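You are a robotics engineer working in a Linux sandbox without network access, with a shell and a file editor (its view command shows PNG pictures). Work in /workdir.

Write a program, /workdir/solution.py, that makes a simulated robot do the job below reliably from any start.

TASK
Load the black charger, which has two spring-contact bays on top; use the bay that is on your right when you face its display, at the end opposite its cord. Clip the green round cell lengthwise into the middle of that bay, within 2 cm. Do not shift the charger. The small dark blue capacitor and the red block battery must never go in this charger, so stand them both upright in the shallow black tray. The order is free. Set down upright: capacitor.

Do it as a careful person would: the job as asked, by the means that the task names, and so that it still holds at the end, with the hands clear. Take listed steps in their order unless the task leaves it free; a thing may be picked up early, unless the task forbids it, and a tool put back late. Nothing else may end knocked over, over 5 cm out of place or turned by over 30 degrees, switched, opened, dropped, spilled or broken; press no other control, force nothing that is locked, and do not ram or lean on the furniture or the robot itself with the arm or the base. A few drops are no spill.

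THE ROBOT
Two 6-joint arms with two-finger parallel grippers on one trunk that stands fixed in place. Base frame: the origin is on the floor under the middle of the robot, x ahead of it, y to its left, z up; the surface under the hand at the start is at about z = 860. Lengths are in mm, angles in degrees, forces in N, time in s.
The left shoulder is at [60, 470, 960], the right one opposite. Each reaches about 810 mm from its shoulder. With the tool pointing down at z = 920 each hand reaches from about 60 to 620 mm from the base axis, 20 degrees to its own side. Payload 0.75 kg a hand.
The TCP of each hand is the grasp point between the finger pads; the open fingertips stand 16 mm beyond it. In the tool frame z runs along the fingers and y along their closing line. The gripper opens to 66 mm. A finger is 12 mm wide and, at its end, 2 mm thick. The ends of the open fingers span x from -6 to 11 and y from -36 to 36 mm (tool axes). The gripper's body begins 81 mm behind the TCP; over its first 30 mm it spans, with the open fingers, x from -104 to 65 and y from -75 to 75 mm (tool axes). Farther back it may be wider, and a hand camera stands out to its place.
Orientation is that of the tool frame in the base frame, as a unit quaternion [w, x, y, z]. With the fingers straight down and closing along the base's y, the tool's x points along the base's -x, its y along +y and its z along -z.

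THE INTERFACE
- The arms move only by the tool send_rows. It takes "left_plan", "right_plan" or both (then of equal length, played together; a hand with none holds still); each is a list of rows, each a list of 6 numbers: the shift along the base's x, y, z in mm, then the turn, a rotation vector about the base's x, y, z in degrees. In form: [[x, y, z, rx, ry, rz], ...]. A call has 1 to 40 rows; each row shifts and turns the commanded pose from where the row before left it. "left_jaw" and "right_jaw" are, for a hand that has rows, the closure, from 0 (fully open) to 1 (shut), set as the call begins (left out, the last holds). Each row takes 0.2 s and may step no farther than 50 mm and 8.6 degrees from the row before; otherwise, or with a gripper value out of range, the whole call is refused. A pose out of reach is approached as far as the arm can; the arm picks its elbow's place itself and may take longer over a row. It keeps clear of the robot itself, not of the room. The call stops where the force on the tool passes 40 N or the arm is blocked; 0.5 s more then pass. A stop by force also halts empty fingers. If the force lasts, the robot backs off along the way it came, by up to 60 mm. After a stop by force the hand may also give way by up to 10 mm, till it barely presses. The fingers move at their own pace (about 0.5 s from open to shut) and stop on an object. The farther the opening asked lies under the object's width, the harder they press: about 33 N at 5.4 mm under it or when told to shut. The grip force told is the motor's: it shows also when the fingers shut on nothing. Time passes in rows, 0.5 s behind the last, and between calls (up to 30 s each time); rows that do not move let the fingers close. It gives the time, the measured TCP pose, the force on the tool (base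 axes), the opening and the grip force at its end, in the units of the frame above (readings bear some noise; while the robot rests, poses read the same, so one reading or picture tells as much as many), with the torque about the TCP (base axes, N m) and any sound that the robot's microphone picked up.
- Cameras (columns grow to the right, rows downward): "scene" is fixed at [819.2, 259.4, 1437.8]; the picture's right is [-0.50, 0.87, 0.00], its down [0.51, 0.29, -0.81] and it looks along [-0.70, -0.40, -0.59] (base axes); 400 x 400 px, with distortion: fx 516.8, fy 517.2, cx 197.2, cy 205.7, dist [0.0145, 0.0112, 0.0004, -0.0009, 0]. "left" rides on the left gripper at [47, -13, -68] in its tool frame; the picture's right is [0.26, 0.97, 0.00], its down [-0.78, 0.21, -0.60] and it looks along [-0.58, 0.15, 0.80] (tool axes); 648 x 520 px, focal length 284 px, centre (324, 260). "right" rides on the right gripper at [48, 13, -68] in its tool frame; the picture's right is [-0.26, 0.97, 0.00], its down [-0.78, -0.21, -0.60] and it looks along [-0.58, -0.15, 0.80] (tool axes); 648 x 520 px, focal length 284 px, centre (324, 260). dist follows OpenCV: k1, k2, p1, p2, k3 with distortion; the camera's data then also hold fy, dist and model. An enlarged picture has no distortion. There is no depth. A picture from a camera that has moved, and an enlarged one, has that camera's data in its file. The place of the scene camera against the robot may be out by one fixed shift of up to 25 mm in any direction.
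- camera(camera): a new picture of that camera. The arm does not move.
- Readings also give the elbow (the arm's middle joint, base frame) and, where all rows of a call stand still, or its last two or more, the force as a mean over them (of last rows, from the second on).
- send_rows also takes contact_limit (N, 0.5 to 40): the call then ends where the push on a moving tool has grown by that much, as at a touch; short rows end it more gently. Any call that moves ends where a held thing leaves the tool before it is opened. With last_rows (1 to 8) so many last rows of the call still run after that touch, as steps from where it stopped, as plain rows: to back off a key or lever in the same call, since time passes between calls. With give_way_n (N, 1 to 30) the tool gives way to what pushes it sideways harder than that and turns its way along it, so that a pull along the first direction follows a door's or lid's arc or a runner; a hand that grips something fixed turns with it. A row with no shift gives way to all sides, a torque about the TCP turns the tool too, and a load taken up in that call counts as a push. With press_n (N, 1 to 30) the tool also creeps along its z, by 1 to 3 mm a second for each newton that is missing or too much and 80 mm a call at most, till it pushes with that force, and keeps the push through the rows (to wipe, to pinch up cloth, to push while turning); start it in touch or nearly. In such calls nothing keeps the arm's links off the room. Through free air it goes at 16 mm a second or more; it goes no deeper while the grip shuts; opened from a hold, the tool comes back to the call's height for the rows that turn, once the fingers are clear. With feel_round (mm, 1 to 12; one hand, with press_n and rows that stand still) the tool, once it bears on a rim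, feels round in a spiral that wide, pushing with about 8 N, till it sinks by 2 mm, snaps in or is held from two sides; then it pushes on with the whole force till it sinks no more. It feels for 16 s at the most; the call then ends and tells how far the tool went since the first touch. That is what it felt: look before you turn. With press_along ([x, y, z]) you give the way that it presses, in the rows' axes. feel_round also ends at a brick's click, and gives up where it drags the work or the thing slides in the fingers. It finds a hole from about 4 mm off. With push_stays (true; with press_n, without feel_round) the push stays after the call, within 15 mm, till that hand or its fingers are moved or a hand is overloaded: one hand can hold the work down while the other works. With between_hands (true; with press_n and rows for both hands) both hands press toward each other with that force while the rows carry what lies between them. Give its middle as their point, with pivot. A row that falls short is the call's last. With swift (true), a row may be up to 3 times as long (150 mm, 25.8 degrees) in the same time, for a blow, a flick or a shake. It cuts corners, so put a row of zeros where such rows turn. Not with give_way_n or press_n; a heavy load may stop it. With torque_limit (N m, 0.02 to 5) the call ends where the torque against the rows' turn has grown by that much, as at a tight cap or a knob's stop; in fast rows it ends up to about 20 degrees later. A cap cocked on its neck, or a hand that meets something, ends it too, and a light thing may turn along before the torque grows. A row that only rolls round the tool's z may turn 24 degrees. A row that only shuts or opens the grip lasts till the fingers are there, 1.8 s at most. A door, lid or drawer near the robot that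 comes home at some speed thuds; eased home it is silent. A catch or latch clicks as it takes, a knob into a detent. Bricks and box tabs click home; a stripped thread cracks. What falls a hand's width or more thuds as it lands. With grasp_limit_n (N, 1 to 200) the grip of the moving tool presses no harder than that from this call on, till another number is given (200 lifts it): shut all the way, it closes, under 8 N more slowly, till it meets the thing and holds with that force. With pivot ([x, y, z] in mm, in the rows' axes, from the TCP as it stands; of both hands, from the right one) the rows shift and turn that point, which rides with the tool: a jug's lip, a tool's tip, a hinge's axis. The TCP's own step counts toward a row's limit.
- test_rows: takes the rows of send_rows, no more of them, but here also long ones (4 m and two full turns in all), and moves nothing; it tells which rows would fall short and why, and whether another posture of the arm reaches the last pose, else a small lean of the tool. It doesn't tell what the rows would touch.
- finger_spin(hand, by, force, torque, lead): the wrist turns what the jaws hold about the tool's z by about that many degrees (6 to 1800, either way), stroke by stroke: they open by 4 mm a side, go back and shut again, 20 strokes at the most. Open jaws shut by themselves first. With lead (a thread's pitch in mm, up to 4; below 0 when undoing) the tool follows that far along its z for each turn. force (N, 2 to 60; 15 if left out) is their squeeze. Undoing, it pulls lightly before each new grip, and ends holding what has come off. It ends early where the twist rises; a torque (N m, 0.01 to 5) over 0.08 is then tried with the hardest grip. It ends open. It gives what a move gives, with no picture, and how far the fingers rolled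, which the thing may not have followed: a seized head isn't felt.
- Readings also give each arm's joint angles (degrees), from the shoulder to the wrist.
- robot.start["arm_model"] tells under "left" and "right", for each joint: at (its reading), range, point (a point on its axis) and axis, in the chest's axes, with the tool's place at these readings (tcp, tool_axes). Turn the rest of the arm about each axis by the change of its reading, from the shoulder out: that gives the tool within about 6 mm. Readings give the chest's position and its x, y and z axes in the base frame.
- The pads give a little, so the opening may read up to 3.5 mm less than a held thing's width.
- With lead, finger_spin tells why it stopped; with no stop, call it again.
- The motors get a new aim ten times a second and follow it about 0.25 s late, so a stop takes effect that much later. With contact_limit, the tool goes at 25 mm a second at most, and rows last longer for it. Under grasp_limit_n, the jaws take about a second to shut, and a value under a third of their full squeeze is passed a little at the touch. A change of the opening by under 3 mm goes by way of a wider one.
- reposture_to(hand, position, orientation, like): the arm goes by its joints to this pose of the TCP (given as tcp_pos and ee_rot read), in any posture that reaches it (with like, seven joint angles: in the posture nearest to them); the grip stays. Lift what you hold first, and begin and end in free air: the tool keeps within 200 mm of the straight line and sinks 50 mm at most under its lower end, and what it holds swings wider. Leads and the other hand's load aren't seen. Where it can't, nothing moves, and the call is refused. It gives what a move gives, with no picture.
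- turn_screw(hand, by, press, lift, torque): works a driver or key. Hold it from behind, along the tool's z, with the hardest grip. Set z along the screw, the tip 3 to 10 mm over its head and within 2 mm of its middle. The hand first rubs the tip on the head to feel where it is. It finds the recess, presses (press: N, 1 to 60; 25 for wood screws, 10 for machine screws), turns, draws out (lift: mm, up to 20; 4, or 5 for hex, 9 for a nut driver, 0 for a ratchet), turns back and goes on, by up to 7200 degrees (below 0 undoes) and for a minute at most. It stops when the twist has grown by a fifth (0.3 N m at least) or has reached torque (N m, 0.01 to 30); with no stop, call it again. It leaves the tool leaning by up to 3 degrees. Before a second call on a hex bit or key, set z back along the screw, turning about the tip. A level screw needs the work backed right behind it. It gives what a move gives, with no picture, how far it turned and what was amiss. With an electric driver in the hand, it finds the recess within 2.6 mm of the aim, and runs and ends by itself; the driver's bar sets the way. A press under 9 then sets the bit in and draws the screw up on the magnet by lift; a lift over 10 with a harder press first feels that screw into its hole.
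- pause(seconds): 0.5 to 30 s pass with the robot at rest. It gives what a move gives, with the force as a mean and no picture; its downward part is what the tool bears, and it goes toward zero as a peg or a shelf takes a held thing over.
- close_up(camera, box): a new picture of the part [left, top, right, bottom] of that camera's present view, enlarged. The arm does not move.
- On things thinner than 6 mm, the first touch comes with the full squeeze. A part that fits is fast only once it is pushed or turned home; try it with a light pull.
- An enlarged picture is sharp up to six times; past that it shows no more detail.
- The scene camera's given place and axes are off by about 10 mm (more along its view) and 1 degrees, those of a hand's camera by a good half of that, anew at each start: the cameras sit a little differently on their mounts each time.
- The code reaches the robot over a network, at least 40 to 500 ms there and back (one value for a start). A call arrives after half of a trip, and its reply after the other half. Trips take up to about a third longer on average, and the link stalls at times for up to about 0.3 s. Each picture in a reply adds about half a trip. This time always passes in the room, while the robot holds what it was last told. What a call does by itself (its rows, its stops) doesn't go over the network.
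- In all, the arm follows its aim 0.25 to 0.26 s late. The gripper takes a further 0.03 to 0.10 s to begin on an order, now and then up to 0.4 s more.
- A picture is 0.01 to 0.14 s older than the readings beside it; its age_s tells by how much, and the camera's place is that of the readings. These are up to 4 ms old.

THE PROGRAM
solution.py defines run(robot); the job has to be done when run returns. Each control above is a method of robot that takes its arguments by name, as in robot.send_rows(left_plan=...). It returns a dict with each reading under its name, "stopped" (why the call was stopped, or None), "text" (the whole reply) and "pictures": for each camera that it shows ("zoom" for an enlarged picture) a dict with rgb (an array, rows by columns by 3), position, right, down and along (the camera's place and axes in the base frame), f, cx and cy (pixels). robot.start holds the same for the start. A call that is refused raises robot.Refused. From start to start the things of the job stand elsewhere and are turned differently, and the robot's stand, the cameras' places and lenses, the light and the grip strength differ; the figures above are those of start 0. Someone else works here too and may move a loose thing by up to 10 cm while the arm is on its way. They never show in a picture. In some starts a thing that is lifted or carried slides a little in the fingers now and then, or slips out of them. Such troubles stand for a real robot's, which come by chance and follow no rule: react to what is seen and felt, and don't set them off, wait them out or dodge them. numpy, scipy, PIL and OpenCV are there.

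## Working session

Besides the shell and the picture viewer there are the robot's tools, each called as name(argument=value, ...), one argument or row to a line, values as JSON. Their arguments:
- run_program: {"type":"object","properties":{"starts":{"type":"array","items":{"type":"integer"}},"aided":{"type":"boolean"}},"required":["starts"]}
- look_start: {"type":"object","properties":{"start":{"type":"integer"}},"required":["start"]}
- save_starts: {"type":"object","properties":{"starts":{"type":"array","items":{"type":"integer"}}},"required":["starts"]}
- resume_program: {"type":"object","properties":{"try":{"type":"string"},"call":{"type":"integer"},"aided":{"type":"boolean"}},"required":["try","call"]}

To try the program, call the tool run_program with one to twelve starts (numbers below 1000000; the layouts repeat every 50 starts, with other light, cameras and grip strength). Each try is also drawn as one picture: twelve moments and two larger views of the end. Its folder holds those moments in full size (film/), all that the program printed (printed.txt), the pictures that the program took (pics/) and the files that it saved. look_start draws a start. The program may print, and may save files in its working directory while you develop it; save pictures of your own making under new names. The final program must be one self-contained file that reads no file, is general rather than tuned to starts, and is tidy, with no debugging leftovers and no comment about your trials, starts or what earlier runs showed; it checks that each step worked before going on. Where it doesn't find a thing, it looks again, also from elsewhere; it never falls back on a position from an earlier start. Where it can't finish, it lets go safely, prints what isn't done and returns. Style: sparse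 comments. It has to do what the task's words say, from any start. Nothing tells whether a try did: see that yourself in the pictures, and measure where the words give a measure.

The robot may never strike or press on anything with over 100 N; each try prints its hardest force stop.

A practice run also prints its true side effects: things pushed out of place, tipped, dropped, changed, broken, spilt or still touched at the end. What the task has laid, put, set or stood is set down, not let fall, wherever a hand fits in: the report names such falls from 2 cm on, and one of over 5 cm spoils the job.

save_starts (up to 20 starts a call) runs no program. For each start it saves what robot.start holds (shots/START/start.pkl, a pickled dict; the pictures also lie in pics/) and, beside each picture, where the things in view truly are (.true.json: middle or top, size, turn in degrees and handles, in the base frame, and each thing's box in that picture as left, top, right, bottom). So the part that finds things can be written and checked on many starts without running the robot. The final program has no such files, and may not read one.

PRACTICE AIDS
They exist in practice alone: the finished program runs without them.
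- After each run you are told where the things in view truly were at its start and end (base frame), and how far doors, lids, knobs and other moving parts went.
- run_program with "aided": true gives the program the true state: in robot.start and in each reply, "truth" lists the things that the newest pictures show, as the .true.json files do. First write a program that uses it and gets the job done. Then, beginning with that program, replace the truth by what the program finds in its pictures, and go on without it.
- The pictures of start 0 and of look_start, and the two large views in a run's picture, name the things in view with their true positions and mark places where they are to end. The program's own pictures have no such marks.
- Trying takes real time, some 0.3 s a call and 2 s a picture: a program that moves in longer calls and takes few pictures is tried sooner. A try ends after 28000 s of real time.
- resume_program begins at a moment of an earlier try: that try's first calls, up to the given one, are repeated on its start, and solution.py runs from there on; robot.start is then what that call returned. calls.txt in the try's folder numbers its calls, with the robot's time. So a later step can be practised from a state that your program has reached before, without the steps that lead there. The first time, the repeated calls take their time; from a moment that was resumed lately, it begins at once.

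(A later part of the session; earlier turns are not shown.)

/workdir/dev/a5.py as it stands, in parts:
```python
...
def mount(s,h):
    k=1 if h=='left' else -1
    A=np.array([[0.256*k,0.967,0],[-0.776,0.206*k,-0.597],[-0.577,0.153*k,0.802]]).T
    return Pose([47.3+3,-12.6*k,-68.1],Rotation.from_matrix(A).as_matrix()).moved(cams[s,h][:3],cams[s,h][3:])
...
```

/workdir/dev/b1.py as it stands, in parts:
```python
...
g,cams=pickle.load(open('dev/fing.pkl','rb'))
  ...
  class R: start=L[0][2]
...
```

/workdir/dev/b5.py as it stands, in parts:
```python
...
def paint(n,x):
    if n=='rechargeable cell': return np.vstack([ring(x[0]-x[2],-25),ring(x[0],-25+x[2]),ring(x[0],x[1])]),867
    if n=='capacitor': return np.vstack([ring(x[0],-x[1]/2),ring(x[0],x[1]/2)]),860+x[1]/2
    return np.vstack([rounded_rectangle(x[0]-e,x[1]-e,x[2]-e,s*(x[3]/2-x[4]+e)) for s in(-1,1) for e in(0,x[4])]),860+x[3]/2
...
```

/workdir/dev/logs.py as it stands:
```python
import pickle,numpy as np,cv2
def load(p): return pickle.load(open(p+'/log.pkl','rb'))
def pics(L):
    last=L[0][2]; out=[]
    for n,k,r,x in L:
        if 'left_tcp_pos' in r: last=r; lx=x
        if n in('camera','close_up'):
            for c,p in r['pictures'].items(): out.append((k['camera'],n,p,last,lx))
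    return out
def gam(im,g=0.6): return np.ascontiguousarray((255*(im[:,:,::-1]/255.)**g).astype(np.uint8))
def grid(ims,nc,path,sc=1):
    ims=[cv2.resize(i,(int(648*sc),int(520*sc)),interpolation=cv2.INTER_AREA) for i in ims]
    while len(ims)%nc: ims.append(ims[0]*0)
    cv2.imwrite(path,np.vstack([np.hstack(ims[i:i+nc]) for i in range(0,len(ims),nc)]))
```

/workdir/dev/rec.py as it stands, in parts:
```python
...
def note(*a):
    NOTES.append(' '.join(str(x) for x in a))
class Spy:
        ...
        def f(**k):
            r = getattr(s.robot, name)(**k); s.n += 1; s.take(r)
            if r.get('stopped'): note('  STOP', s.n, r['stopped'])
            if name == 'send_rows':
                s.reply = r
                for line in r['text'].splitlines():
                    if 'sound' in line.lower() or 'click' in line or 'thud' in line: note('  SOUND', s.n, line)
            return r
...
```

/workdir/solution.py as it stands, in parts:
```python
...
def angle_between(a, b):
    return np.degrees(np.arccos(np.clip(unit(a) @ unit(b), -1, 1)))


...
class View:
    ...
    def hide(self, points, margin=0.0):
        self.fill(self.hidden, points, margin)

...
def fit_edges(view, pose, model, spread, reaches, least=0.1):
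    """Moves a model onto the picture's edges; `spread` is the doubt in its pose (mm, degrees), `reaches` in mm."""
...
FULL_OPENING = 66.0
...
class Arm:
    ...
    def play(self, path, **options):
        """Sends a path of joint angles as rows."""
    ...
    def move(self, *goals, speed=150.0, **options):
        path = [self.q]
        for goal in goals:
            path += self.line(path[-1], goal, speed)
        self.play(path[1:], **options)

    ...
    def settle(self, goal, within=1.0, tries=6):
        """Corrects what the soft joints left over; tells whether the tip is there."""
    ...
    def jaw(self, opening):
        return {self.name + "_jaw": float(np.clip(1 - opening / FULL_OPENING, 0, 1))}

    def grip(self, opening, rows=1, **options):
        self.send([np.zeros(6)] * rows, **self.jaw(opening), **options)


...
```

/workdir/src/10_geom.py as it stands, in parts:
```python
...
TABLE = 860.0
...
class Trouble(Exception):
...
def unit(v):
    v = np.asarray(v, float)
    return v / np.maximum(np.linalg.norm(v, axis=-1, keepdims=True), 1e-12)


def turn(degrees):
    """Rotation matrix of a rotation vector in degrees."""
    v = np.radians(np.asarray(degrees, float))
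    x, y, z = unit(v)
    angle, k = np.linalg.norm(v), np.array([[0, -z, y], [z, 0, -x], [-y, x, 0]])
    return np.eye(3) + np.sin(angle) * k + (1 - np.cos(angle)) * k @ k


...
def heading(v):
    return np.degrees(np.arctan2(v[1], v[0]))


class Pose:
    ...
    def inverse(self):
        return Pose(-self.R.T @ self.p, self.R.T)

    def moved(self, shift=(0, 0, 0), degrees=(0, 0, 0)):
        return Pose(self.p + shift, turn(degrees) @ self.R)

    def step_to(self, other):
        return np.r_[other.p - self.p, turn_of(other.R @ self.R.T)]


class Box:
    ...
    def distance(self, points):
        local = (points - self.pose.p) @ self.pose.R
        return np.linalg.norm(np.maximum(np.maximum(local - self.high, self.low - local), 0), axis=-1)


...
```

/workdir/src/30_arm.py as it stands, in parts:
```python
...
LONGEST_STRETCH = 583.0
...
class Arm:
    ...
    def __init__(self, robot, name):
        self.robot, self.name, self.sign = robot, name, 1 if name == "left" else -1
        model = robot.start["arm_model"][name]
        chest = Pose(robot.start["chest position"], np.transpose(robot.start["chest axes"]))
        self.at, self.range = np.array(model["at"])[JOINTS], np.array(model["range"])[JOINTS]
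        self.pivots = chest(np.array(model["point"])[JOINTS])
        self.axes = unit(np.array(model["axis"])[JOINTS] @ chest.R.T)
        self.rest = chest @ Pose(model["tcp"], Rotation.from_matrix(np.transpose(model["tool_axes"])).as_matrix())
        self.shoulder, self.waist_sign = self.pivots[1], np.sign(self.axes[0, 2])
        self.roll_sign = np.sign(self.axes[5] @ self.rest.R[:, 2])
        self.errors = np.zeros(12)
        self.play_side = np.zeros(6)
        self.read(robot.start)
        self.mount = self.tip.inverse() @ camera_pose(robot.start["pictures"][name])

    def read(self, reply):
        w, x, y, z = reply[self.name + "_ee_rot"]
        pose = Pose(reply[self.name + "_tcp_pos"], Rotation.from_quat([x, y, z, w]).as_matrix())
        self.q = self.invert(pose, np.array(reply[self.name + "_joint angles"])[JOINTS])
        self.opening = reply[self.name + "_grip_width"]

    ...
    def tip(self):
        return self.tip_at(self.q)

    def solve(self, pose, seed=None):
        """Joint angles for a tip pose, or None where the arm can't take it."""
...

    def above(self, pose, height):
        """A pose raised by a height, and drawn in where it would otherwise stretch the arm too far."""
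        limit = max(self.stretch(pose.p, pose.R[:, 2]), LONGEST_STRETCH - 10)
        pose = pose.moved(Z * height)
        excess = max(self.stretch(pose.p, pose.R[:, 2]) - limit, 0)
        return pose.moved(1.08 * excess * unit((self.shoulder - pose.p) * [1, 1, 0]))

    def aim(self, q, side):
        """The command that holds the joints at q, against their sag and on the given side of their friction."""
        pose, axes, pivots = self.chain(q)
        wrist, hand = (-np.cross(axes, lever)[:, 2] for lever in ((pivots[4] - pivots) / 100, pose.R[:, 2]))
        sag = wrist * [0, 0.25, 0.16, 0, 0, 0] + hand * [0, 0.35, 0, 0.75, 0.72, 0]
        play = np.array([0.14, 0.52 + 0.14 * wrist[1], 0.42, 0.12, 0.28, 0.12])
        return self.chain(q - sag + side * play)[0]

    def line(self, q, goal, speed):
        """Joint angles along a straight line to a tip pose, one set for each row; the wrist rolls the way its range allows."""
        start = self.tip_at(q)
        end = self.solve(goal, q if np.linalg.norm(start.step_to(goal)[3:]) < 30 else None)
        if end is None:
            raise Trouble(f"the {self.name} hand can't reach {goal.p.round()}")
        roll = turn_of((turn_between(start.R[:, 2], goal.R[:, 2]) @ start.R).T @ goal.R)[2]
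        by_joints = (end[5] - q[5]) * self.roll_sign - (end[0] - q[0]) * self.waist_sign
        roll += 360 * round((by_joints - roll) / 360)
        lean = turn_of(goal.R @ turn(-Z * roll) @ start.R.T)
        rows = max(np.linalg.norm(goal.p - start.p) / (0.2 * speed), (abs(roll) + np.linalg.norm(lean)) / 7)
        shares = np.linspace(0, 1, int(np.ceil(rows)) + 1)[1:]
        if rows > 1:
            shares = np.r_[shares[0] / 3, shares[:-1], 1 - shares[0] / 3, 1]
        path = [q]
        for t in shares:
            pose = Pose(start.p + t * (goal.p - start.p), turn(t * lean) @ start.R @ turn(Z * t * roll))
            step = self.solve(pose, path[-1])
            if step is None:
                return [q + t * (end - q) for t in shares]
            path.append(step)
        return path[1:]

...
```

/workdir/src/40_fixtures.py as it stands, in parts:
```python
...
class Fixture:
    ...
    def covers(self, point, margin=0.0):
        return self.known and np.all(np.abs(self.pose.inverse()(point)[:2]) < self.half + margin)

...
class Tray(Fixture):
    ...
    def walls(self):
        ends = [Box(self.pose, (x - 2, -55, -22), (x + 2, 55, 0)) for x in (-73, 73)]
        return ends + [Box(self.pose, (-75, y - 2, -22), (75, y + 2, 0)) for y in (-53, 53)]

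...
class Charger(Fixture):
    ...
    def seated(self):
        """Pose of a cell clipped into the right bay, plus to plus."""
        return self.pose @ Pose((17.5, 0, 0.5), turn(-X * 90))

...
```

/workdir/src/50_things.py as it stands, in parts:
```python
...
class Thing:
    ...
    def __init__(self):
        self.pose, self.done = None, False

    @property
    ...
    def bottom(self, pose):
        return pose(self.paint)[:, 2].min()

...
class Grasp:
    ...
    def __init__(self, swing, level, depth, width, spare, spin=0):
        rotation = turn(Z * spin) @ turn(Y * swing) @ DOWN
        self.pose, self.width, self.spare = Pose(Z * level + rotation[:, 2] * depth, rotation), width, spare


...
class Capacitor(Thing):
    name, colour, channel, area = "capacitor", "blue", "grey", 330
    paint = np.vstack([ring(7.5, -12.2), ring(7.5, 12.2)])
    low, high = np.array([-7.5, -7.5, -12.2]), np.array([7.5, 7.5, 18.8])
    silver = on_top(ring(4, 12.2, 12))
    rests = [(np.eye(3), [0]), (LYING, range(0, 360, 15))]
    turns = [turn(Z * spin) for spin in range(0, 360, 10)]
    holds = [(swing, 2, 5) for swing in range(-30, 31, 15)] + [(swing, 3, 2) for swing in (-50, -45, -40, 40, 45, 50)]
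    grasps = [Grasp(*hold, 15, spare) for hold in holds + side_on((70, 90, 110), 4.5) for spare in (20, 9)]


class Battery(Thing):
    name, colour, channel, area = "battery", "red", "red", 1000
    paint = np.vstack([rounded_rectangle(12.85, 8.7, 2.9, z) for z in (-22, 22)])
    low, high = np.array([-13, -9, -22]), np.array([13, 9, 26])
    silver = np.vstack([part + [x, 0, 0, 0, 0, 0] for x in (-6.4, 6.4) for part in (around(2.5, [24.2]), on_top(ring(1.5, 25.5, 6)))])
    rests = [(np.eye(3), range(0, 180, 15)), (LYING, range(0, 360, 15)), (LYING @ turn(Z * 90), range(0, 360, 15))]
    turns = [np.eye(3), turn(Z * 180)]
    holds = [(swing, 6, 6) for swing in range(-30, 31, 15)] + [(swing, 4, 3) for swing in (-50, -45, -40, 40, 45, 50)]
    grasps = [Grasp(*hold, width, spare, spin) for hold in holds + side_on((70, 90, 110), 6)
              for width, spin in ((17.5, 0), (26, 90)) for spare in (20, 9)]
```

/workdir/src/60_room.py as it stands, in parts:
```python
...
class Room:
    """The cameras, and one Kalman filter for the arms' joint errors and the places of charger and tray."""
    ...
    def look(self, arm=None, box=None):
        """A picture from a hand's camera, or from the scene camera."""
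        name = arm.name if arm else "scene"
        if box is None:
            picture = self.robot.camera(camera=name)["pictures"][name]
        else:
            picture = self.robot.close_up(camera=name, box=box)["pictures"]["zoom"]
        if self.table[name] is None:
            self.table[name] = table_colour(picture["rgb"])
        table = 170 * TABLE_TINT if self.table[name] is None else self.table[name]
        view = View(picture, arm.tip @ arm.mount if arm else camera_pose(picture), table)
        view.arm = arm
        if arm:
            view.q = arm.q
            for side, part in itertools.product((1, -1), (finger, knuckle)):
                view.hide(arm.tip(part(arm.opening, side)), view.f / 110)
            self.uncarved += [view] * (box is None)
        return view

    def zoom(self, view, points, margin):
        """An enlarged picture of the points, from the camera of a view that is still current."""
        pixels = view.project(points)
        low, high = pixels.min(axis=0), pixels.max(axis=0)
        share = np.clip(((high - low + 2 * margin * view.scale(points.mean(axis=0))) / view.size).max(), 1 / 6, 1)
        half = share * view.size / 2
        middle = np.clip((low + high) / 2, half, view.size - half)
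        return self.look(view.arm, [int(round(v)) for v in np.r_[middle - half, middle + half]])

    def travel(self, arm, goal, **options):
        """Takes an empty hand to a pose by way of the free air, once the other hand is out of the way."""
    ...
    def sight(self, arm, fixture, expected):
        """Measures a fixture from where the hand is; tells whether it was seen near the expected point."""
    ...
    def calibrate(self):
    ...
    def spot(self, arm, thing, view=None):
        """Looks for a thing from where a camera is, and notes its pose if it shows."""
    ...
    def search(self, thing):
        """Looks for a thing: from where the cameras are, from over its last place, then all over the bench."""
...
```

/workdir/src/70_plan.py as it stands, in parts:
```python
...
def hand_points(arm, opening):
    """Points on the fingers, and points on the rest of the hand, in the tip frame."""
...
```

```bash
cd /workdir; cat src/70_plan.py dev/rec.py dev/e6.py dev/env.py dev/b6.py
```

```text
# ---------------------------------------------------------------- planning

def hand_points(arm, opening):
    """Points on the fingers, and points on the rest of the hand, in the tip frame."""
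    fingers = [(x, side * (opening / 2 + y), -h) for side in (1, -1) for h in (0, 5, 11, 18, 26, 34, 42, 50)
               for x in np.linspace(-5 - 0.353 * h, 5 + 0.194 * h, 3) for y in (0.1 * h, 2 + 0.457 * h)]
    knuckles = [(x, side * (opening / 2 + y), z) for side in (1, -1) for y in (30, 62) for x, z in ((-20, -55), (2, -48), (20, -62))]
    body = level_grid((-107, -75), (62, 76), -98, 1)[::30, ::28].reshape(-1, 3)
    camera = arm.mount(level_grid((-22, -22), (23, 23), 0, 22).reshape(-1, 3))
    return np.array(fingers), np.vstack([knuckles, body, camera])


class Place:
    """A pose for a thing, the height of the surface there, and a cost for choosing it."""

    def __init__(self, pose, floor, cost=0.0, kind="bench"):
        self.pose, self.floor, self.cost, self.kind = pose, floor, cost, kind


class Planner:
    """Chooses hand, grasp and route for one thing, among the obstacles known at this moment."""

    def __init__(self, room, thing):
        self.room, self.thing, self.heights = room, thing, room.heights()
        self.others = [Box(t.pose, t.low, t.high) for t in room.things if t is not thing and t.pose is not None]
        self.boxes = self.others + room.tray.walls() + [room.charger.box]

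    def clearance(self, points, floor=TABLE):
        return np.min([box.distance(points).min(axis=-1) for box in self.boxes if box.top > floor + 1] + [np.full(len(points), 99)], axis=0)

    def in_clutter(self, points, margin=0.0):
        heights = self.room.clutter.read(self.heights, points)
        return (heights > 0) & (points[..., 2] < TABLE + heights + margin)

    def rate(self, arm, place, grasp, opening):
        """Tip poses for a grasp in each of the thing's symmetric turns, with a cost for each."""
        poses = [place.pose @ Pose(R=spin) @ grasp for spin in self.thing.turns]
        positions, rotations = np.array([pose.p for pose in poses]), np.array([pose.R for pose in poses])
        stretch, lean = arm.stretch(positions, rotations[:, :, 2]), np.degrees(np.arccos(np.clip(-rotations[:, 2, 2], -1, 1)))
        cost = place.cost + (np.maximum(stretch - 545, 0) / 22) ** 2 + (lean / 25) ** 2
        cost[(stretch > LONGEST_STRETCH) | (stretch < 270) | (lean > 53)] = np.inf
        left = np.isfinite(cost)
        if left.any():
            fingers, rest = (positions[left, None] + part @ rotations[left].transpose(0, 2, 1) for part in hand_points(arm, opening))
            gap = np.minimum(self.clearance(fingers, place.floor), self.clearance(rest, place.floor) - 4)
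            air = np.minimum(fingers[..., 2].min(axis=1), rest[..., 2].min(axis=1) - 5) - place.floor
            crowding = (np.maximum(12 - gap, 0) / 5) ** 2 + 0.12 * self.in_clutter(np.hstack([fingers, rest])).sum(axis=1)
            grazing = 0.3 * np.maximum(2.5 - air, 0) * (place.kind != "bay")
            cost[left] += np.where((gap < 2) | (air < -0.6), np.inf, crowding + grazing)
        swing = np.degrees(np.arccos(np.clip(rotations[:, :, 0] @ arm.tip.R[:, 0], -1, 1)))
        return poses, cost + np.minimum(swing / 60, 0.25 + swing / 500)

    def here(self):
        pose, room = self.thing.pose, self.room
        floors = [f.floor for f in (room.tray, room.charger) if f.covers(pose.p) and pose.p[2] > f.floor - 3]
        return Place(pose, max(floors + [TABLE]))

    def resting(self, point, rotation, floor):
        return Pose((point[0], point[1], floor - self.thing.bottom(Pose(R=rotation))), rotation)

    def goals(self):
        charger, tray = self.room.charger, self.room.tray
        if isinstance(self.thing, Cell):
            return [Place(charger.seated.moved(Z * rise), charger.floor, 0.5 * rise - 1, "bay") for rise in (2, 3.5, 5, 6.5)]
        yaws = range(0, 180, 15) if len(self.thing.turns) == 2 else [0]
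        slots = [(tray.pose((x, y, 0)), abs(y) / 15 + abs(abs(x) - 32) / 16) for x in (-46, -32, 0, 32, 46) for y in (-18, 0, 18)]
        slots = [(point, cost + max(60 - gap, 0) / 10) for point, cost in slots
                 if (gap := min([box.distance(point) for box in self.others] + [99])) > 28]
        return [Place(self.resting(point, turn(Z * yaw), tray.floor), tray.floor, cost, "tray")
                for point, cost in sorted(slots, key=lambda slot: slot[1])[:3] for yaw in yaws]

    def relays(self):
        """Places on the bare bench that both hands reach."""
        grid = self.room.clutter.points[0]
        room_round = cv2.distanceTransform(np.uint8(self.heights == 0), cv2.DIST_L2, 5) * self.room.clutter.step
        room_round = np.min([room_round] + [box.distance(grid) for box in self.boxes + [self.room.tray.box]], axis=0)
        reach = np.max([np.linalg.norm((grid - arm.shoulder)[..., :2], axis=-1) for arm in self.room.arms], axis=0)
        cost = (np.maximum(75 - room_round, 0) / 22) ** 2 + (np.maximum(reach - 520, 0) / 30) ** 2
        cost[room_round < 30] = np.inf
        if isinstance(self.thing, Cell):
            rotations = [turn(Z * yaw) @ self.room.charger.seated.R for yaw in (-30, 0, 30)]
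        else:
            rotations = [turn(Z * yaw) for yaw in (range(0, 180, 30) if len(self.thing.turns) == 2 else [0])]
            rotations += [turn(Z * yaw) @ self.thing.pose.R for yaw in range(0, 360, 45) if not self.thing.upright]
        places = []
        for _ in range(2):
            best = np.unravel_index(cost.argmin(), cost.shape)
            if np.isfinite(cost[best]):
                places += [Place(self.resting(grid[best], rotation, TABLE), TABLE, cost[best] / 2) for rotation in rotations]
            cost[np.linalg.norm(grid - grid[best], axis=-1) < 50] = np.inf
        return places

    def reachable(self, arm, poses, costs):
        """The cheapest of the poses that the joints allow, with its cost."""
        for index in np.argsort(costs)[:6]:
            q = arm.solve(poses[index]) if np.isfinite(costs[index]) else None
            if q is not None and abs(q[5]) < 155 and 12 < q[4] < 116:
                return poses[index], costs[index]
        return None, np.inf

    def leaving(self, arm, places, grasp, width):
        """Rated tip poses for setting the thing down at any of the places."""
        rated = [self.rate(arm, place, grasp, width + 5) for place in places]
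        return [pose for poses, _ in rated for pose in poses], np.concatenate([costs for _, costs in rated])

    def taking(self, arm, place, grasp):
        poses, costs = self.rate(arm, place, grasp.pose, grasp.width + grasp.spare)
        return poses, costs + 1.5 * (grasp.spare < 12)

    def plan(self):
        """Hand, grasp, tip pose and the places to go to: the goals, or a relay place from which a hand gets it there."""
        arms, grasps, goals, here = self.room.arms, self.thing.grasps, self.goals(), self.here()
        if not goals:
            raise Trouble(f"there is no room for the {self.thing.name}")
        finish = {(arm, grasp): self.leaving(arm, goals, grasp.pose, grasp.width) for arm in arms for grasp in grasps}
        finish = {key: self.reachable(key[0], *rated)[1] for key, rated in finish.items()}
        takes = {(arm, grasp): self.reachable(arm, *self.taking(arm, here, grasp)) for arm, grasp in finish}
        takes = {key: take for key, take in takes.items() if take[0] is not None}
        options = [(cost + finish[key], key, goals) for key, (_, cost) in takes.items()]
        if min([option[0] for option in options] + [np.inf]) > 5:
            for relay in self.relays():
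                onward = min([self.taking(arm, relay, grasp)[1].min() + cost
                              for (arm, grasp), cost in finish.items() if np.isfinite(cost)] + [np.inf])
                for (arm, grasp), (_, cost) in takes.items():
                    if cost + onward + 4 < min(option[0] for option in options):
                        leave = self.reachable(arm, *self.leaving(arm, [relay], grasp.pose, grasp.width))[1]
                        options.append((cost + leave + onward + 4, (arm, grasp), [relay]))
        cost, key, places = min(options, key=lambda option: option[0], default=(np.inf, None, None))
        if not np.isfinite(cost):
            raise Trouble(f"no hand has a safe way to move the {self.thing.name}")
        self.cost = cost
        return *key, takes[key][0], places

    def route(self, arm, held, goal):
        """Tip poses that carry the thing to over a goal pose, no higher than needed and never over the charger."""
        start, charger = arm.tip, self.room.charger
        load = held(np.vstack([self.thing.body, self.thing.paint[::3]]))
        points = np.vstack([load, *hand_points(arm, arm.opening)])
        level, aside = start(load)[:, 2].min(), unit(np.cross(goal.p - start.p, Z))
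        tilt, options = start.step_to(goal)[3:], []
        for detour, height in itertools.product((0, -45, 45, -90, 90, -135, 135), (20, 30, 40, 50, 60, 70, 85)):
            ends = [arm.above(pose, max(TABLE + height - pose(load)[:, 2].min(), 12)) for pose in (start, goal)]
            middle = (ends[0].p + ends[1].p) / 2 + aside * detour
            track = np.vstack([np.linspace(ends[0].p, middle, 12), np.linspace(middle, ends[1].p, 12)])
            swept = track[:, None] + np.array([points @ (turn(tilt * t) @ start.R).T for t in np.linspace(0, 1, len(track))])
            cost = height / 25 + abs(detour) / 60 + (np.maximum(14 - self.clearance(swept), 0).max() / 3) ** 2
            cost += 1.5 * self.in_clutter(swept, 10).any(axis=1).sum() ** 0.5 + 50 * (arm.stretch(middle, goal.R[:, 2]) > LONGEST_STRETCH)
            if not isinstance(self.thing, Cell):
                cost += (np.maximum(50 - charger.box.distance(track[3:] * [1, 1, 0] + Z * TABLE), 0).max() / 12) ** 2
            options.append((cost, ends, middle))
        _, ends, middle = min(options, key=lambda option: option[0])
        return ends[0], middle, ends[1]


# ======== practice recorder
import pickle, time
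np.set_printoptions(precision=1, suppress=True, linewidth=170)
REC = []; TRUTH = {}; NOTES = []
def note(*a):
    NOTES.append(' '.join(str(x) for x in a))
class Spy:
    def __init__(s, robot):
        s.robot, s.start, s.Refused, s.n, s.t = robot, robot.start, robot.Refused, 0, 0; s.take(robot.start)
    def take(s, r):
        for t in r.get('truth', []) or []:
            if 'centre' in t: TRUTH[t['name']] = t
        s.t = r.get('time_s', s.t); s.last = r
    def __getattr__(s, name):
        def f(**k):
            r = getattr(s.robot, name)(**k); s.n += 1; s.take(r)
            if r.get('stopped'): note('  STOP', s.n, r['stopped'])
            if name == 'send_rows':
                s.reply = r
                for line in r['text'].splitlines():
                    if 'sound' in line.lower() or 'click' in line or 'thud' in line: note('  SOUND', s.n, line)
            return r
        return f
_look = Room.look
def look(self, arm=None, box=None):
    v = _look(self, arm, box); pic = list(self.robot.last['pictures'].values())[0]; v.index = len(REC)
    REC.append(dict(n=self.robot.n, cam=arm.name if arm else 'scene', pic={k: x for k, x in pic.items() if k != 'rgb'}, pose=(v.pose.p, v.pose.R), table=self.table[arm.name if arm else 'scene'],
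        tip=(arm.tip.p, arm.tip.R) if arm else None, opening=arm.opening if arm else None, q=arm.q if arm else None, truth=dict(TRUTH), zoom=box is not None, state=self.state.copy()))
    return v
Room.look = look
_learn = Room.learn
def learn(self, fixture, view, fit):
    before = fixture.pose.step_to(fit.pose); ok = _learn(self, fixture, view, fit)
    note('learn', self.robot.n, view.arm.name, fixture.name, 'share %.2f' % fit.share, fit.count, 'miss', before, 'surprise %.1f' % self.surprise, ok, fixture.place)
    return ok
Room.learn = learn
def finish():
    pickle.dump(REC, open('rec.pkl', 'wb')); open('notes.txt', 'w').write('\n'.join(NOTES) + '\n')
def run(robot):
    robot=Spy(robot)
    try:
        room=Room(robot); room.calibrate(); note(room.state)
        for name,arm in(('rechargeable cell',1),('capacitor',0),('block battery',0)):
            arm=room.arms[arm]; P=np.array(TRUTH[name]['centre'])
            for yaw,d in((0,185),(-90*arm.sign,160)):
                pose=room.vantage(arm,P,yaw,d)
                if pose is None: continue
                room.travel(arm,pose); v=room.look(arm); room.zoom(v,P+box_corners([-20]*3,[20]*3),8); note(name,len(REC)-1)
    finally: finish()
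import sys,glob,time,json; sys.path.insert(0,'dev')
from logs import *
for f in sorted(glob.glob('src/*.py')): exec(compile(open(f).read(),f,'exec'))
np.set_printoptions(precision=2,suppress=True,linewidth=170)
def draw(im,view,pose,samples,col=(0,0,255)):
    for u in view.project(pose([s[0] for s in samples])):
        cv2.circle(im,tuple(((u-.5)*16).astype(int)),24,col,-1,cv2.LINE_AA,4)
def hull(im,view,P,col=(0,0,255)):
    cv2.polylines(im,[cv2.convexHull(np.int32(np.clip(view.project(P),-4000,4000)))],True,col,1)
def label(im,t): cv2.putText(im,t,(5,30),0,0.9,(0,255,255),2)
def records(run):
    R=pickle.load(open(run+'/rec.pkl','rb')); files=sorted(f for f in glob.glob(run+'/pics/*.png') if not f.split('/')[-1].startswith('000'))
    for r,f in zip(R,files): r['file']=f
    return R
def rgb(r): return cv2.imread(r['file'])[:,:,::-1]
def view_of(r,pose=None):
    p=dict(r['pic'],rgb=rgb(r)); v=View(p,pose or Pose(*r['pose']),r['table'])
    if r['tip']:
        for side,part in itertools.product((1,-1),(finger,knuckle)): v.hide(Pose(*r['tip'])(part(r['opening'],side)),v.f/110)
    return v
exec(open('dev/env.py').read())
lay=pickle.load(open('dev/lay.pkl','rb'))
def desc(arm,p): 
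    return 'yaw%4d pit%3d rol%3d s%d'%(heading(-p.R[:,0]),np.degrees(np.arcsin(p.R[2,0])),np.degrees(np.arcsin(p.R[2,1])),arm.stretch(p.p,p.R[:,2]))
def setup(s):
    class Rob: start=pickle.load(open(f'shots/{s}/start.pkl','rb'))
    room=Room(Rob); L=lay[s]
    for F,n in((room.charger,'cell charger'),(room.tray,'antistatic tray')): F.place[:2]=L[n]['centre'][:2]; F.known=True
    room.clutter.empty[:,:,(room.clutter.points[0,0,:,0]>(185 if L['cell charger']['centre'][0]<450 else 235))]=True
    B,C,E=room.things
    B.pose=Pose([*L['block battery']['centre'][:2],882],turn(Z*L['block battery']['yaw'])); C.pose=Pose([*L['capacitor']['centre'][:2],872.2]); E.pose=Pose(L['rechargeable cell']['centre'],turn(-X*90))
    return room
if __name__=='__main__':
  for s in map(int,sys.argv[1:]):
    room=setup(s)
    for T in room.things:
        for leg in range(3):
            t=time.time(); P=Planner(room,T)
            try: arm,g,tip,places=P.plan()
            except Trouble as e: print(s,T.name,e); break
            poses,costs=P.leaving(arm,places,g.pose,g.width); end,c=P.reachable(arm,poses,costs); new=end@g.pose.inverse()
            print(s,T.name[:4],arm.name[0],'%.1f'%P.cost,'sp%d'%g.spare,desc(arm,tip),'->',places[0].kind,new.p.round(),desc(arm,end),'%.1fs'%(time.time()-t)); T.pose=new
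            if places[0].kind!='bench': break
```

```bash
cd /workdir; cp -r src dev/src_v1
python3 - <<'EOF'
import re
p='src/70_plan.py'
s=open(p).read()
head=s[:s.index('class Place:')]
new=head+'''class Site:
    """Poses that a thing may take on one surface, in each of its symmetric turns, with a cost for choosing each."""

    def __init__(self, kind, floor, thing, choices):
        self.kind, self.floor = kind, floor
        self.positions = np.array([pose.p for pose, _ in choices for _ in thing.turns])
        self.rotations = np.array([pose.R @ spin for pose, _ in choices for spin in thing.turns])
        self.costs = np.repeat([float(cost) for _, cost in choices], len(thing.turns))


class Planner:
    """Chooses hand, grasp and route for one thing, among the obstacles known at this moment."""

    def __init__(self, room, thing):
        self.room, self.thing, self.heights = room, thing, room.heights()
        self.others = [Box(t.pose, t.low, t.high) for t in room.things if t is not thing and t.pose is not None]
        self.boxes = self.others + room.tray.walls() + [room.charger.box]

    def clearance(self, points, floor=TABLE):
        gaps = [box.distance(points).min(axis=-1) for box in self.boxes if box.top > floor + 1]
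        return np.min(gaps + [np.full(len(points), 99)], axis=0)

    def in_clutter(self, points, margin=0.0):
        heights = self.room.clutter.read(self.heights, points)
        return (heights > 0) & (points[..., 2] < TABLE + heights + margin)

    def rate(self, arm, site, hold, opening):
        """Tip positions and rotations for a hold on each of a site's poses, with their costs."""
        positions, rotations = site.positions + site.rotations @ hold.p, site.rotations @ hold.R
        stretch, lean = arm.stretch(positions, rotations[:, :, 2]), np.degrees(np.arccos(np.clip(-rotations[:, 2, 2], -1, 1)))
        cost = site.costs + (np.maximum(stretch - 545, 0) / 22) ** 2 + (lean / 25) ** 2
        cost[(stretch > LONGEST_STRETCH) | (stretch < 270) | (lean > 53)] = np.inf
        left = np.isfinite(cost)
        if left.any():
            fingers, rest = (positions[left, None] + part @ rotations[left].transpose(0, 2, 1) for part in hand_points(arm, opening))
            gap = np.minimum(self.clearance(fingers, site.floor), self.clearance(rest, site.floor) - 4)
            air = np.minimum(fingers[..., 2].min(axis=1), rest[..., 2].min(axis=1) - 5) - site.floor
            crowding = (np.maximum(12 - gap, 0) / 5) ** 2 + 0.12 * self.in_clutter(np.hstack([fingers, rest])).sum(axis=1)
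            grazing = 0.3 * np.maximum(2.5 - air, 0) * (site.kind != "bay")
            cost[left] += np.where((gap < 2) | (air < -0.6), np.inf, crowding + grazing)
        swing = np.degrees(np.arccos(np.clip(rotations[:, :, 0] @ arm.tip.R[:, 0], -1, 1)))
        return positions, rotations, cost + np.minimum(swing / 60, 0.25 + swing / 500)

    def best(self, arm, site, hold, opening):
        """The cheapest tip pose that the joints allow, with its cost."""
        positions, rotations, costs = self.rate(arm, site, hold, opening)
        for index in np.argsort(costs)[:6]:
            pose = Pose(positions[index], rotations[index])
            q = arm.solve(pose) if np.isfinite(costs[index]) else None
            if q is not None and abs(q[5]) < 155 and 12 < q[4] < 116:
                return pose, costs[index]
        return None, np.inf

    def here(self):
        pose, room = self.thing.pose, self.room
        floors = [f.floor for f in (room.tray, room.charger) if f.covers(pose.p) and pose.p[2] > f.floor - 3]
        return Site("here", max(floors + [TABLE]), self.thing, [(pose, 0)])

    def resting(self, point, rotation, floor):
        return Pose((point[0], point[1], floor - self.thing.bottom(Pose(R=rotation))), rotation)

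    def goal(self):
        charger, tray = self.room.charger, self.room.tray
        if isinstance(self.thing, Cell):
            choices = [(charger.seated.moved(Z * rise), 0.5 * rise - 1) for rise in (2, 3.5, 5, 6.5)]
            return Site("bay", charger.floor, self.thing, choices)
        choices = []
        for x, y in itertools.product((-46, -32, 0, 32, 46), (-18, 0, 18)):
            point = tray.pose((x, y, 0))
            gap = min([box.distance(point) for box in self.others] + [99])
            cost = abs(y) / 15 + abs(abs(x) - 32) / 16 + max(60 - gap, 0) / 10 if gap > 28 else np.inf
            choices += [(self.resting(point, rotation, tray.floor), cost) for rotation in self.thing.stances]
        return Site("tray", tray.floor, self.thing, sorted(choices, key=lambda choice: choice[1])[:4 * len(self.thing.stances)])

    def bench(self):
        """Places on the bare bench, best where both hands reach."""
        grid = self.room.clutter.points[0]
        free = cv2.distanceTransform(np.uint8(self.heights == 0), cv2.DIST_L2, 5) * self.room.clutter.step
        free = np.min([free] + [box.distance(grid) for box in self.boxes + [self.room.tray.box]], axis=0)
        reach = np.max([np.linalg.norm((grid - arm.shoulder)[..., :2], axis=-1) for arm in self.room.arms], axis=0)
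        cost = (np.maximum(75 - free, 0) / 22) ** 2 + (np.maximum(reach - 520, 0) / 30) ** 2
        cost[free < 30] = np.inf
        if isinstance(self.thing, Cell):
            rotations = [turn(Z * yaw) @ self.room.charger.seated.R for yaw in range(-60, 61, 15)]
        else:
            rotations = self.thing.stances + [turn(Z * yaw) @ self.thing.pose.R for yaw in range(0, 360, 30) if not self.thing.upright]
        choices = []
        for _ in range(4):
            best = np.unravel_index(cost.argmin(), cost.shape)
            choices += [(self.resting(grid[best], rotation, TABLE), cost[best] / 2) for rotation in rotations]
            cost[np.linalg.norm(grid - grid[best], axis=-1) < 45] = np.inf
        return Site("bench", TABLE, self.thing, choices)

    def plan(self):
        """Hand, grasp, tip pose and the site to go to: the goal, or a place on the bench from which a hand gets it there."""
        thing, here, goal = self.thing, self.here(), self.goal()
        ways = list(itertools.product(self.room.arms, thing.grasps))
        takes = {(arm, grasp): self.best(arm, here, grasp.pose, grasp.opening) for arm, grasp in ways}
        finish = {(arm, grasp): self.best(arm, goal, grasp.pose, grasp.width + 5)[1] + grasp.cost for arm, grasp in ways}
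        options = [(takes[way][1] + finish[way], way, goal) for way in ways]
        detour = 4 + 3 * thing.relays
        if min(option[0] for option in options) > detour + 1:
            relay, turns = self.bench(), len(thing.turns)
            onward = np.min([self.rate(arm, relay, grasp.pose, grasp.opening)[2] + finish[arm, grasp] for arm, grasp in ways], axis=0)
            relay.costs = np.repeat(onward.reshape(-1, turns).min(axis=1), turns)
            for arm, grasp in ways:
                cost = takes[arm, grasp][1] + grasp.cost + detour
                if cost + relay.costs.min() < min(option[0] for option in options):
                    options.append((cost + self.best(arm, relay, grasp.pose, grasp.width + 5)[1], (arm, grasp), relay))
        self.cost, way, site = min(options, key=lambda option: option[0])
        if not np.isfinite(self.cost):
            raise Trouble(f"no hand has a safe way to move the {thing.name}")
        return *way, takes[way][0], site

    def route(self, arm, held, goal):
        """The raised ends and the sideways bend of a carry: no higher than needed, and only the cell over the charger."""
        start, charger = arm.tip, self.room.charger
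        load = held(np.vstack([self.thing.body, self.thing.paint[::3]]))
        points = np.vstack([load, *hand_points(arm, arm.opening)])
        shares, aside, options = np.linspace(0, 1, 24), unit(np.cross(goal.p - start.p, Z)), []
        turned = np.array([points @ (turn(start.step_to(goal)[3:] * t) @ start.R).T for t in shares])
        for bend, height in itertools.product((0, -40, 40, -80, 80, -120, 120), (18, 28, 38, 48, 58, 70, 85)):
            ends = [arm.above(pose, max(TABLE + height - pose(load)[:, 2].min(), 12 * (pose is goal))) for pose in (start, goal)]
            track = np.linspace(ends[0].p, ends[1].p, len(shares)) + np.outer(4 * shares * (1 - shares), aside * bend)
            swept = track[:, None] + turned
            cost = height / 25 + abs(bend) / 60 + (np.maximum(14 - self.clearance(swept), 0).max() / 3) ** 2
            cost += 1.5 * self.in_clutter(swept, 10).any(axis=1).sum() ** 0.5
            cost += 50 * (arm.stretch(track[12], unit(start.R[:, 2] + goal.R[:, 2])) > LONGEST_STRETCH)
            if not isinstance(self.thing, Cell):
                cost += (np.maximum(50 - charger.box.distance(track[3:] * [1, 1, 0] + Z * TABLE), 0).max() / 12) ** 2
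            options.append((cost, *ends, aside * bend))
        return min(options, key=lambda option: option[0])[1:]
'''
open(p,'w').write(new)

p='src/50_things.py'
s=open(p).read()
s=s.replace("        self.pose, self.done = None, False\n","        self.pose, self.relays = None, 0\n")
s=s.replace("""        self.pose, self.width, self.spare = Pose(Z * level + rotation[:, 2] * depth, rotation), width, spare
""","""        self.pose, self.width = Pose(Z * level + rotation[:, 2] * depth, rotation), width
        self.opening, self.cost = width + spare, 1.5 * (spare < 12)
""")
s=s.replace("""    turns = [turn(Z * spin) for spin in range(0, 360, 10)]
""","""    turns, stances = [turn(Z * spin) for spin in range(0, 360, 10)], [np.eye(3)]
""")
s=s.replace("""    turns = [np.eye(3), turn(Z * 180)]
""","""    turns, stances = [np.eye(3), turn(Z * 180)], [turn(Z * yaw) for yaw in range(0, 180, 15)]
""")
open(p,'w').write(s)

p='src/30_arm.py'
s=open(p).read()
s=s.replace('''        self.play_side = np.zeros(6)
        self.read(robot.start)
''','''        self.play_side = np.zeros(6)
        self.load, self.held = None, None
        self.read(robot.start)
''')
s=s.replace('''    def above(self, pose, height):
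        """A pose raised by a height, and drawn in where it would otherwise stretch the arm too far."""
        limit = max(self.stretch(pose.p, pose.R[:, 2]), LONGEST_STRETCH - 10)
        pose = pose.moved(Z * height)
''','''    def above(self, pose, height, way=Z):
        """A pose raised by a height along a way, and drawn in where it would otherwise stretch the arm too far."""
        limit = max(self.stretch(pose.p, pose.R[:, 2]), LONGEST_STRETCH - 10)
        pose = pose.moved(way * height / way[2])
''')
s=s.replace('''    def aim(self, q, side):''','''    def backed(self, pose, height):
        return self.above(pose, height, pose.R[:, 2])

    def aim(self, q, side):''')
s=s.replace('''    def line(self, q, goal, speed):
        """Joint angles along a straight line to a tip pose,''','''    def line(self, q, goal, speed, bend=np.zeros(3)):
        """Joint angles along a line to a tip pose,''')
s=s.replace("rows = max(np.linalg.norm(goal.p - start.p) / (0.2 * speed)","rows = max(np.linalg.norm(goal.p - start.p + 3 * bend) / (0.2 * speed)")
s=s.replace("Pose(start.p + t * (goal.p - start.p), turn","Pose(start.p + t * (goal.p - start.p + 4 * (1 - t) * bend), turn")
open(p,'w').write(s)
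EOF
cat > dev/b6.py <<'EOF'
exec(open('dev/env.py').read())
lay=pickle.load(open('dev/lay.pkl','rb'))
def desc(arm,p): 
    return 'y%4d p%3d r%3d s%d'%(heading(-p.R[:,0]),np.degrees(np.arcsin(p.R[2,0])),np.degrees(np.arcsin(p.R[2,1])),arm.stretch(p.p,p.R[:,2]))
def setup(s):
    class Rob: start=pickle.load(open(f'shots/{s}/start.pkl','rb'))
    room=Room(Rob); L=lay[s]
    for F,n in((room.charger,'cell charger'),(room.tray,'antistatic tray')): F.place[:2]=L[n]['centre'][:2]; F.known=True
    room.clutter.empty[:,:,(room.clutter.points[0,0,:,0]>(185 if L['cell charger']['centre'][0]<450 else 235))]=True
    B,C,E=room.things
    B.pose=Pose([*L['block battery']['centre'][:2],882],turn(Z*L['block battery']['yaw'])); C.pose=Pose([*L['capacitor']['centre'][:2],872.2]); E.pose=Pose(L['rechargeable cell']['centre'],turn(-X*90))
    return room
if __name__=='__main__':
  for s in map(int,sys.argv[1:]):
    room=setup(s)
    for T in room.things:
        for leg in range(3):
            t=time.time(); P=Planner(room,T)
            try: arm,g,tip,site=P.plan()
            except Trouble as e: print(s,T.name,e); break
            end,c=P.best(arm,site,g.pose,g.width+5); new=end@g.pose.inverse()
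            print(s,T.name[:4],arm.name[0],'%.1f'%P.cost,'o%d'%g.opening,desc(arm,tip),'>',site.kind,new.p.round().astype(int),desc(arm,end),'%.1fs'%(time.time()-t)); T.pose=new
            if site.kind!='bench': break
            T.relays+=1
EOF
python3 dev/b6.py 0 3 14 33
```

```text
0 batt l 4.3 o37 y  26 p  0 r  0 s428 > bench [260  -8 882] y   0 p  0 r  0 s536 3.5s
0 batt r 0.0 o37 y   0 p  0 r  0 s522 > tray [ 348 -200  885] y   0 p  0 r  0 s419 1.8s
0 capa r 3.2 o35 y  70 p-15 r  0 s566 > tray [ 426 -200  875] y -19 p-15 r  0 s443 0.9s
0 cell l 3.6 o30 y  88 p 19 r -4 s561 > bay [448  50 906] y  90 p 19 r  0 s540 0.6s
3 batt l 4.2 o46 y   5 p  0 r  0 s400 > bench [304   0 882] y   0 p  0 r  0 s547 3.2s
3 batt r 0.0 o46 y   0 p  0 r  0 s547 > tray [ 398 -250  885] y   0 p  0 r  0 s427 2.0s
3 capa l 4.6 o35 y   0 p  0 r  0 s536 > bench [304   0 872] y   0 p  0 r  0 s544 2.3s
3 capa r 0.5 o35 y   0 p  0 r  0 s544 > tray [ 462 -250  875] y   0 p  0 r  0 s476 1.2s
3 cell r 8.4 o22 y  95 p-19 r-14 s314 > bay [498   0 908] y  95 p-19 r-14 s571 4.4s
14 batt l 4.3 o46 y  15 p  0 r  0 s354 > bench [260  -8 882] y   0 p  0 r  0 s536 2.7s
14 batt r 0.0 o46 y   0 p  0 r  0 s522 > tray [ 348 -200  885] y   0 p  0 r  0 s419 2.2s
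14 capa r 2.6 o35 y  70 p-15 r  0 s564 > tray [ 412 -200  875] y   0 p-15 r  0 s419 1.5s
14 cell l 6.0 o22 y -93 p -9 r 19 s448 > bay [448  50 906] y -90 p -9 r  4 s554 5.1s
33 batt l 4.2 o46 y   3 p  0 r  0 s459 > bench [304   0 882] y   0 p  0 r  0 s547 3.5s
33 batt r 0.0 o46 y   0 p  0 r  0 s547 > tray [ 398 -200  885] y   0 p  0 r  0 s455 2.5s
33 capa r 4.2 o35 y  19 p-30 r  0 s554 > tray [ 462 -200  875] y -10 p-30 r  0 s426 1.4s
33 cell r 8.1 o30 y -92 p 29 r -4 s529 > bay [498  50 910] y -78 p 28 r 19 s570 5.0s
```

```bash
cd /workdir
python3 - <<'EOF'
p='src/60_room.py'
s=open(p).read()
s=s.replace('''                view.hide(arm.tip(part(arm.opening, side)), view.f / 110)
''','''                view.hide(arm.tip(part(arm.opening, side)), view.f / 110)
            if arm.load and not at_load:
                view.hide(arm.tip(arm.held(arm.load.body)), view.f / 50)
''')
s=s.replace("def look(self, arm=None, box=None):","def look(self, arm=None, box=None, at_load=False):")
s=s.replace("def zoom(self, view, points, margin):","def zoom(self, view, points, margin, at_load=False):")
s=s.replace("np.r_[middle - half, middle + half]])","np.r_[middle - half, middle + half]], at_load)")
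open(p,'w').write(s)
EOF
cat > src/80_job.py <<'EOF'


# ---------------------------------------------------------------- the job

class Job:
    def __init__(self, robot):
        self.room = Room(robot)

    def reach(self, thing):
        """Puts an open hand round the thing, looking twice on the way; returns hand, grasp and the site to go to."""
        room = self.room
        for _ in range(5):
            arm, grasp, tip, site = Planner(room, thing).plan()
            room.travel(arm, arm.backed(tip, 75), **arm.jaw(FULL_OPENING))
            tip = self.confirm(arm, thing, grasp, 18)
            if tip is not None:
                clear = thing.pose(thing.body)[:, 2].max() + 9 - tip.p[2]
                arm.move(arm.backed(tip, clear), **arm.jaw(grasp.opening))
                tip = self.confirm(arm, thing, grasp, 6)
            if tip is not None:
                arm.settle(arm.backed(tip, clear), 1.5, 3)
                arm.move(tip, speed=50)
                arm.settle(tip, 1.2, 4)
                return arm, grasp, site
        raise Trouble(f"the {thing.name} keeps showing in another place")

    def confirm(self, arm, thing, grasp, within):
        """The tip pose for the grasp after a new look, or None if the thing isn't where it was."""
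        room, before = self.room, thing.pose
        view = room.look(arm)
        if not room.spot(arm, thing, view):
            room.search(thing)
            return None
        for other in room.things:
            if other is not thing and within > 10:
                room.spot(arm, other, view)
        planner = Planner(room, thing)
        tip, _ = planner.best(arm, planner.here(), grasp.pose, grasp.opening)
        near = tip is not None and np.linalg.norm(thing.pose.p - before.p) < within and angle_between(tip.R[:, 1], arm.tip.R[:, 1]) < 25
        return tip if near else None

    def take(self, thing):
        arm, grasp, site = self.reach(thing)
        arm.grip(0, rows=3)
        if abs(arm.opening + 1.5 - grasp.width) > 3.5:
            raise Trouble(f"the fingers closed to {arm.opening:.0f} mm on the {thing.name}")
        arm.load, arm.held = thing, arm.tip.inverse() @ thing.pose
        arm.held = Pose(arm.held.p * [1, 0, 1], arm.held.R)
        arm.move(arm.above(arm.tip, 15), speed=60)
        self.check_hold(arm)
        return arm, site

    def check_hold(self, arm):
        """Makes sure that the load is still between the fingers, and measures how it sits there."""
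        room, thing = self.room, arm.load
        if arm.opening < 8:
            arm.load = None
            raise Trouble(f"the {thing.name} slipped out of the fingers")
        close = room.zoom(room.look(arm), arm.tip(arm.held(thing.body)), 10, at_load=True)
        close.pose = arm.mount
        fit = fit_edges(close, arm.held, thing.edges, [4, 0.7, 4, 2, 8, 2], [5, 3, 1.5, 1])
        if fit.share > 0.6 and fit.count > 12:
            arm.held = fit.pose
        return fit

    def target(self, arm, site):
        """The tip pose that sets the load down on a site."""
        planner = Planner(self.room, arm.load)
        site = site if site.kind == "bench" else planner.goal()
        tip, _ = planner.best(arm, site, arm.held.inverse(), arm.opening + 6)
        if tip is None:
            raise Trouble(f"the {arm.name} hand can't set the {arm.load.name} down as it holds it")
        return planner, tip

    def carry(self, arm, site):
        planner, tip = self.target(arm, site)
        first, last, bend = planner.route(arm, arm.held, tip)
        path = arm.line(arm.q, first, 80)
        arm.play(path + arm.line(path[-1], last, 100, bend))

    def deliver(self, arm, site):
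        room, thing = self.room, arm.load
        self.carry(arm, site)
        fixture = {"bay": room.charger, "tray": room.tray}.get(site.kind)
        if fixture:
            room.sight(arm, fixture, fixture.pose.p)
        self.check_hold(arm)
        _, tip = self.target(arm, site)
        if site.kind == "bay":
            arm.move(arm.above(tip, 12), speed=50)
            arm.settle(arm.above(tip, 12), 0.8)
            arm.move(tip, speed=30)
            arm.settle(tip, 0.8, 4)
        else:
            arm.move(tip.moved(Z * 10), speed=60)
            arm.settle(tip.moved(Z * 10), 2.5, 2)
            arm.move(tip.moved(-Z * 2.5), speed=30)
        thing.pose = tip @ arm.held
        thing.relays += site.kind == "bench"
        self.let_go(arm)

    def let_go(self, arm):
        arm.load = None
        arm.grip(arm.opening + 11, rows=2)
        arm.move(arm.backed(arm.tip, 35), speed=60)
        arm.move(arm.backed(arm.tip, 35), **arm.jaw(FULL_OPENING))
EOF
cat >> dev/rec.py <<'EOF'
NAMES = {'cell': 'rechargeable cell', 'capacitor': 'capacitor', 'battery': 'block battery', 'charger': 'cell charger', 'tray': 'antistatic tray'}
def tr(name):
    t = TRUTH.get(NAMES[name]); return None if t is None else {k: v for k, v in t.items() if k not in ('name', 'box', 'size', 'handles')}
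def tp(name):
    t = TRUTH.get(NAMES[name]); return np.full(3, np.nan) if t is None else np.array(t['centre'])
def ds(p): return '%s y%d p%d r%d' % (p.p, heading(-p.R[:, 0]), np.degrees(np.arcsin(p.R[2, 0])), np.degrees(np.arcsin(p.R[2, 1])))
def wrap(cls, name, after):
    f = getattr(cls, name)
    def g(self, *a, **k):
        r = f(self, *a, **k); after(self, r, *a, **k); return r
    setattr(cls, name, g)
wrap(Room, 'spot', lambda s, r, arm, t, view=None: note('spot', s.robot.n, arm.name if arm else 'scene', t.name, r, *((t.pose.p, 'z', t.pose.R[:, 2], 'err', t.pose.p - tp(t.name)) if r else ())))
wrap(Planner, 'plan', lambda s, r: note('PLAN', s.room.robot.n, s.thing.name, r[0].name, 'open', r[1].opening, ds(r[2]), r[3].kind, 'cost %.1f' % s.cost))
wrap(Planner, 'route', lambda s, r, *a: note('route', s.room.robot.n, ds(r[0]), '>', ds(r[1]), r[2]))
wrap(Arm, 'settle', lambda s, r, goal, *a: note('settle', s.robot.n, r, s.tip.step_to(goal), 'F', np.array(s.robot.reply[s.name + '_force'])))
wrap(Arm, 'grip', lambda s, r, *a, **k: note('grip', s.robot.n, s.opening, s.robot.reply[s.name + '_grip_force'], ds(s.tip)))
wrap(Job, 'check_hold', lambda s, r, arm: note('hold', s.room.robot.n, 'share %.2f' % r.share, r.count, arm.held.p, 'z', arm.held.R[:, 2] * 57.3, 'err', arm.tip(arm.held.p) - tp(arm.load.name), 'w', arm.opening))
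EOF
sed -i 's/^def look(self, arm=None, box=None):/def look(self, arm=None, box=None, at_load=False):/; s/v = _look(self, arm, box);/v = _look(self, arm, box, at_load);/' dev/rec.py
cat > dev/e7.py <<'EOF'
def run(robot):
    robot=Spy(robot)
    try:
        job=Job(robot); room=job.room; room.calibrate()
        for t in room.things: room.search(t)
        for t in room.things:
            for leg in range(3):
                arm,site=job.take(t); job.deliver(arm,site); room.spot(arm,t); note('TRUTH',tr(t.name))
                if site.kind!='bench': break
        note('seat',room.charger.seated.p,'calls',robot.n,robot.t)
        pickle.dump((room.state,room.doubt,[(a.mount.p,a.mount.R) for a in room.arms]),open('cal.pkl','wb'))
    except Exception as e:
        import traceback; note(traceback.format_exc())
    finally: finish()
EOF
cat src/*.py dev/rec.py dev/e7.py > solution.py; python3 -c "import solution"
```

```text
(no output)
```

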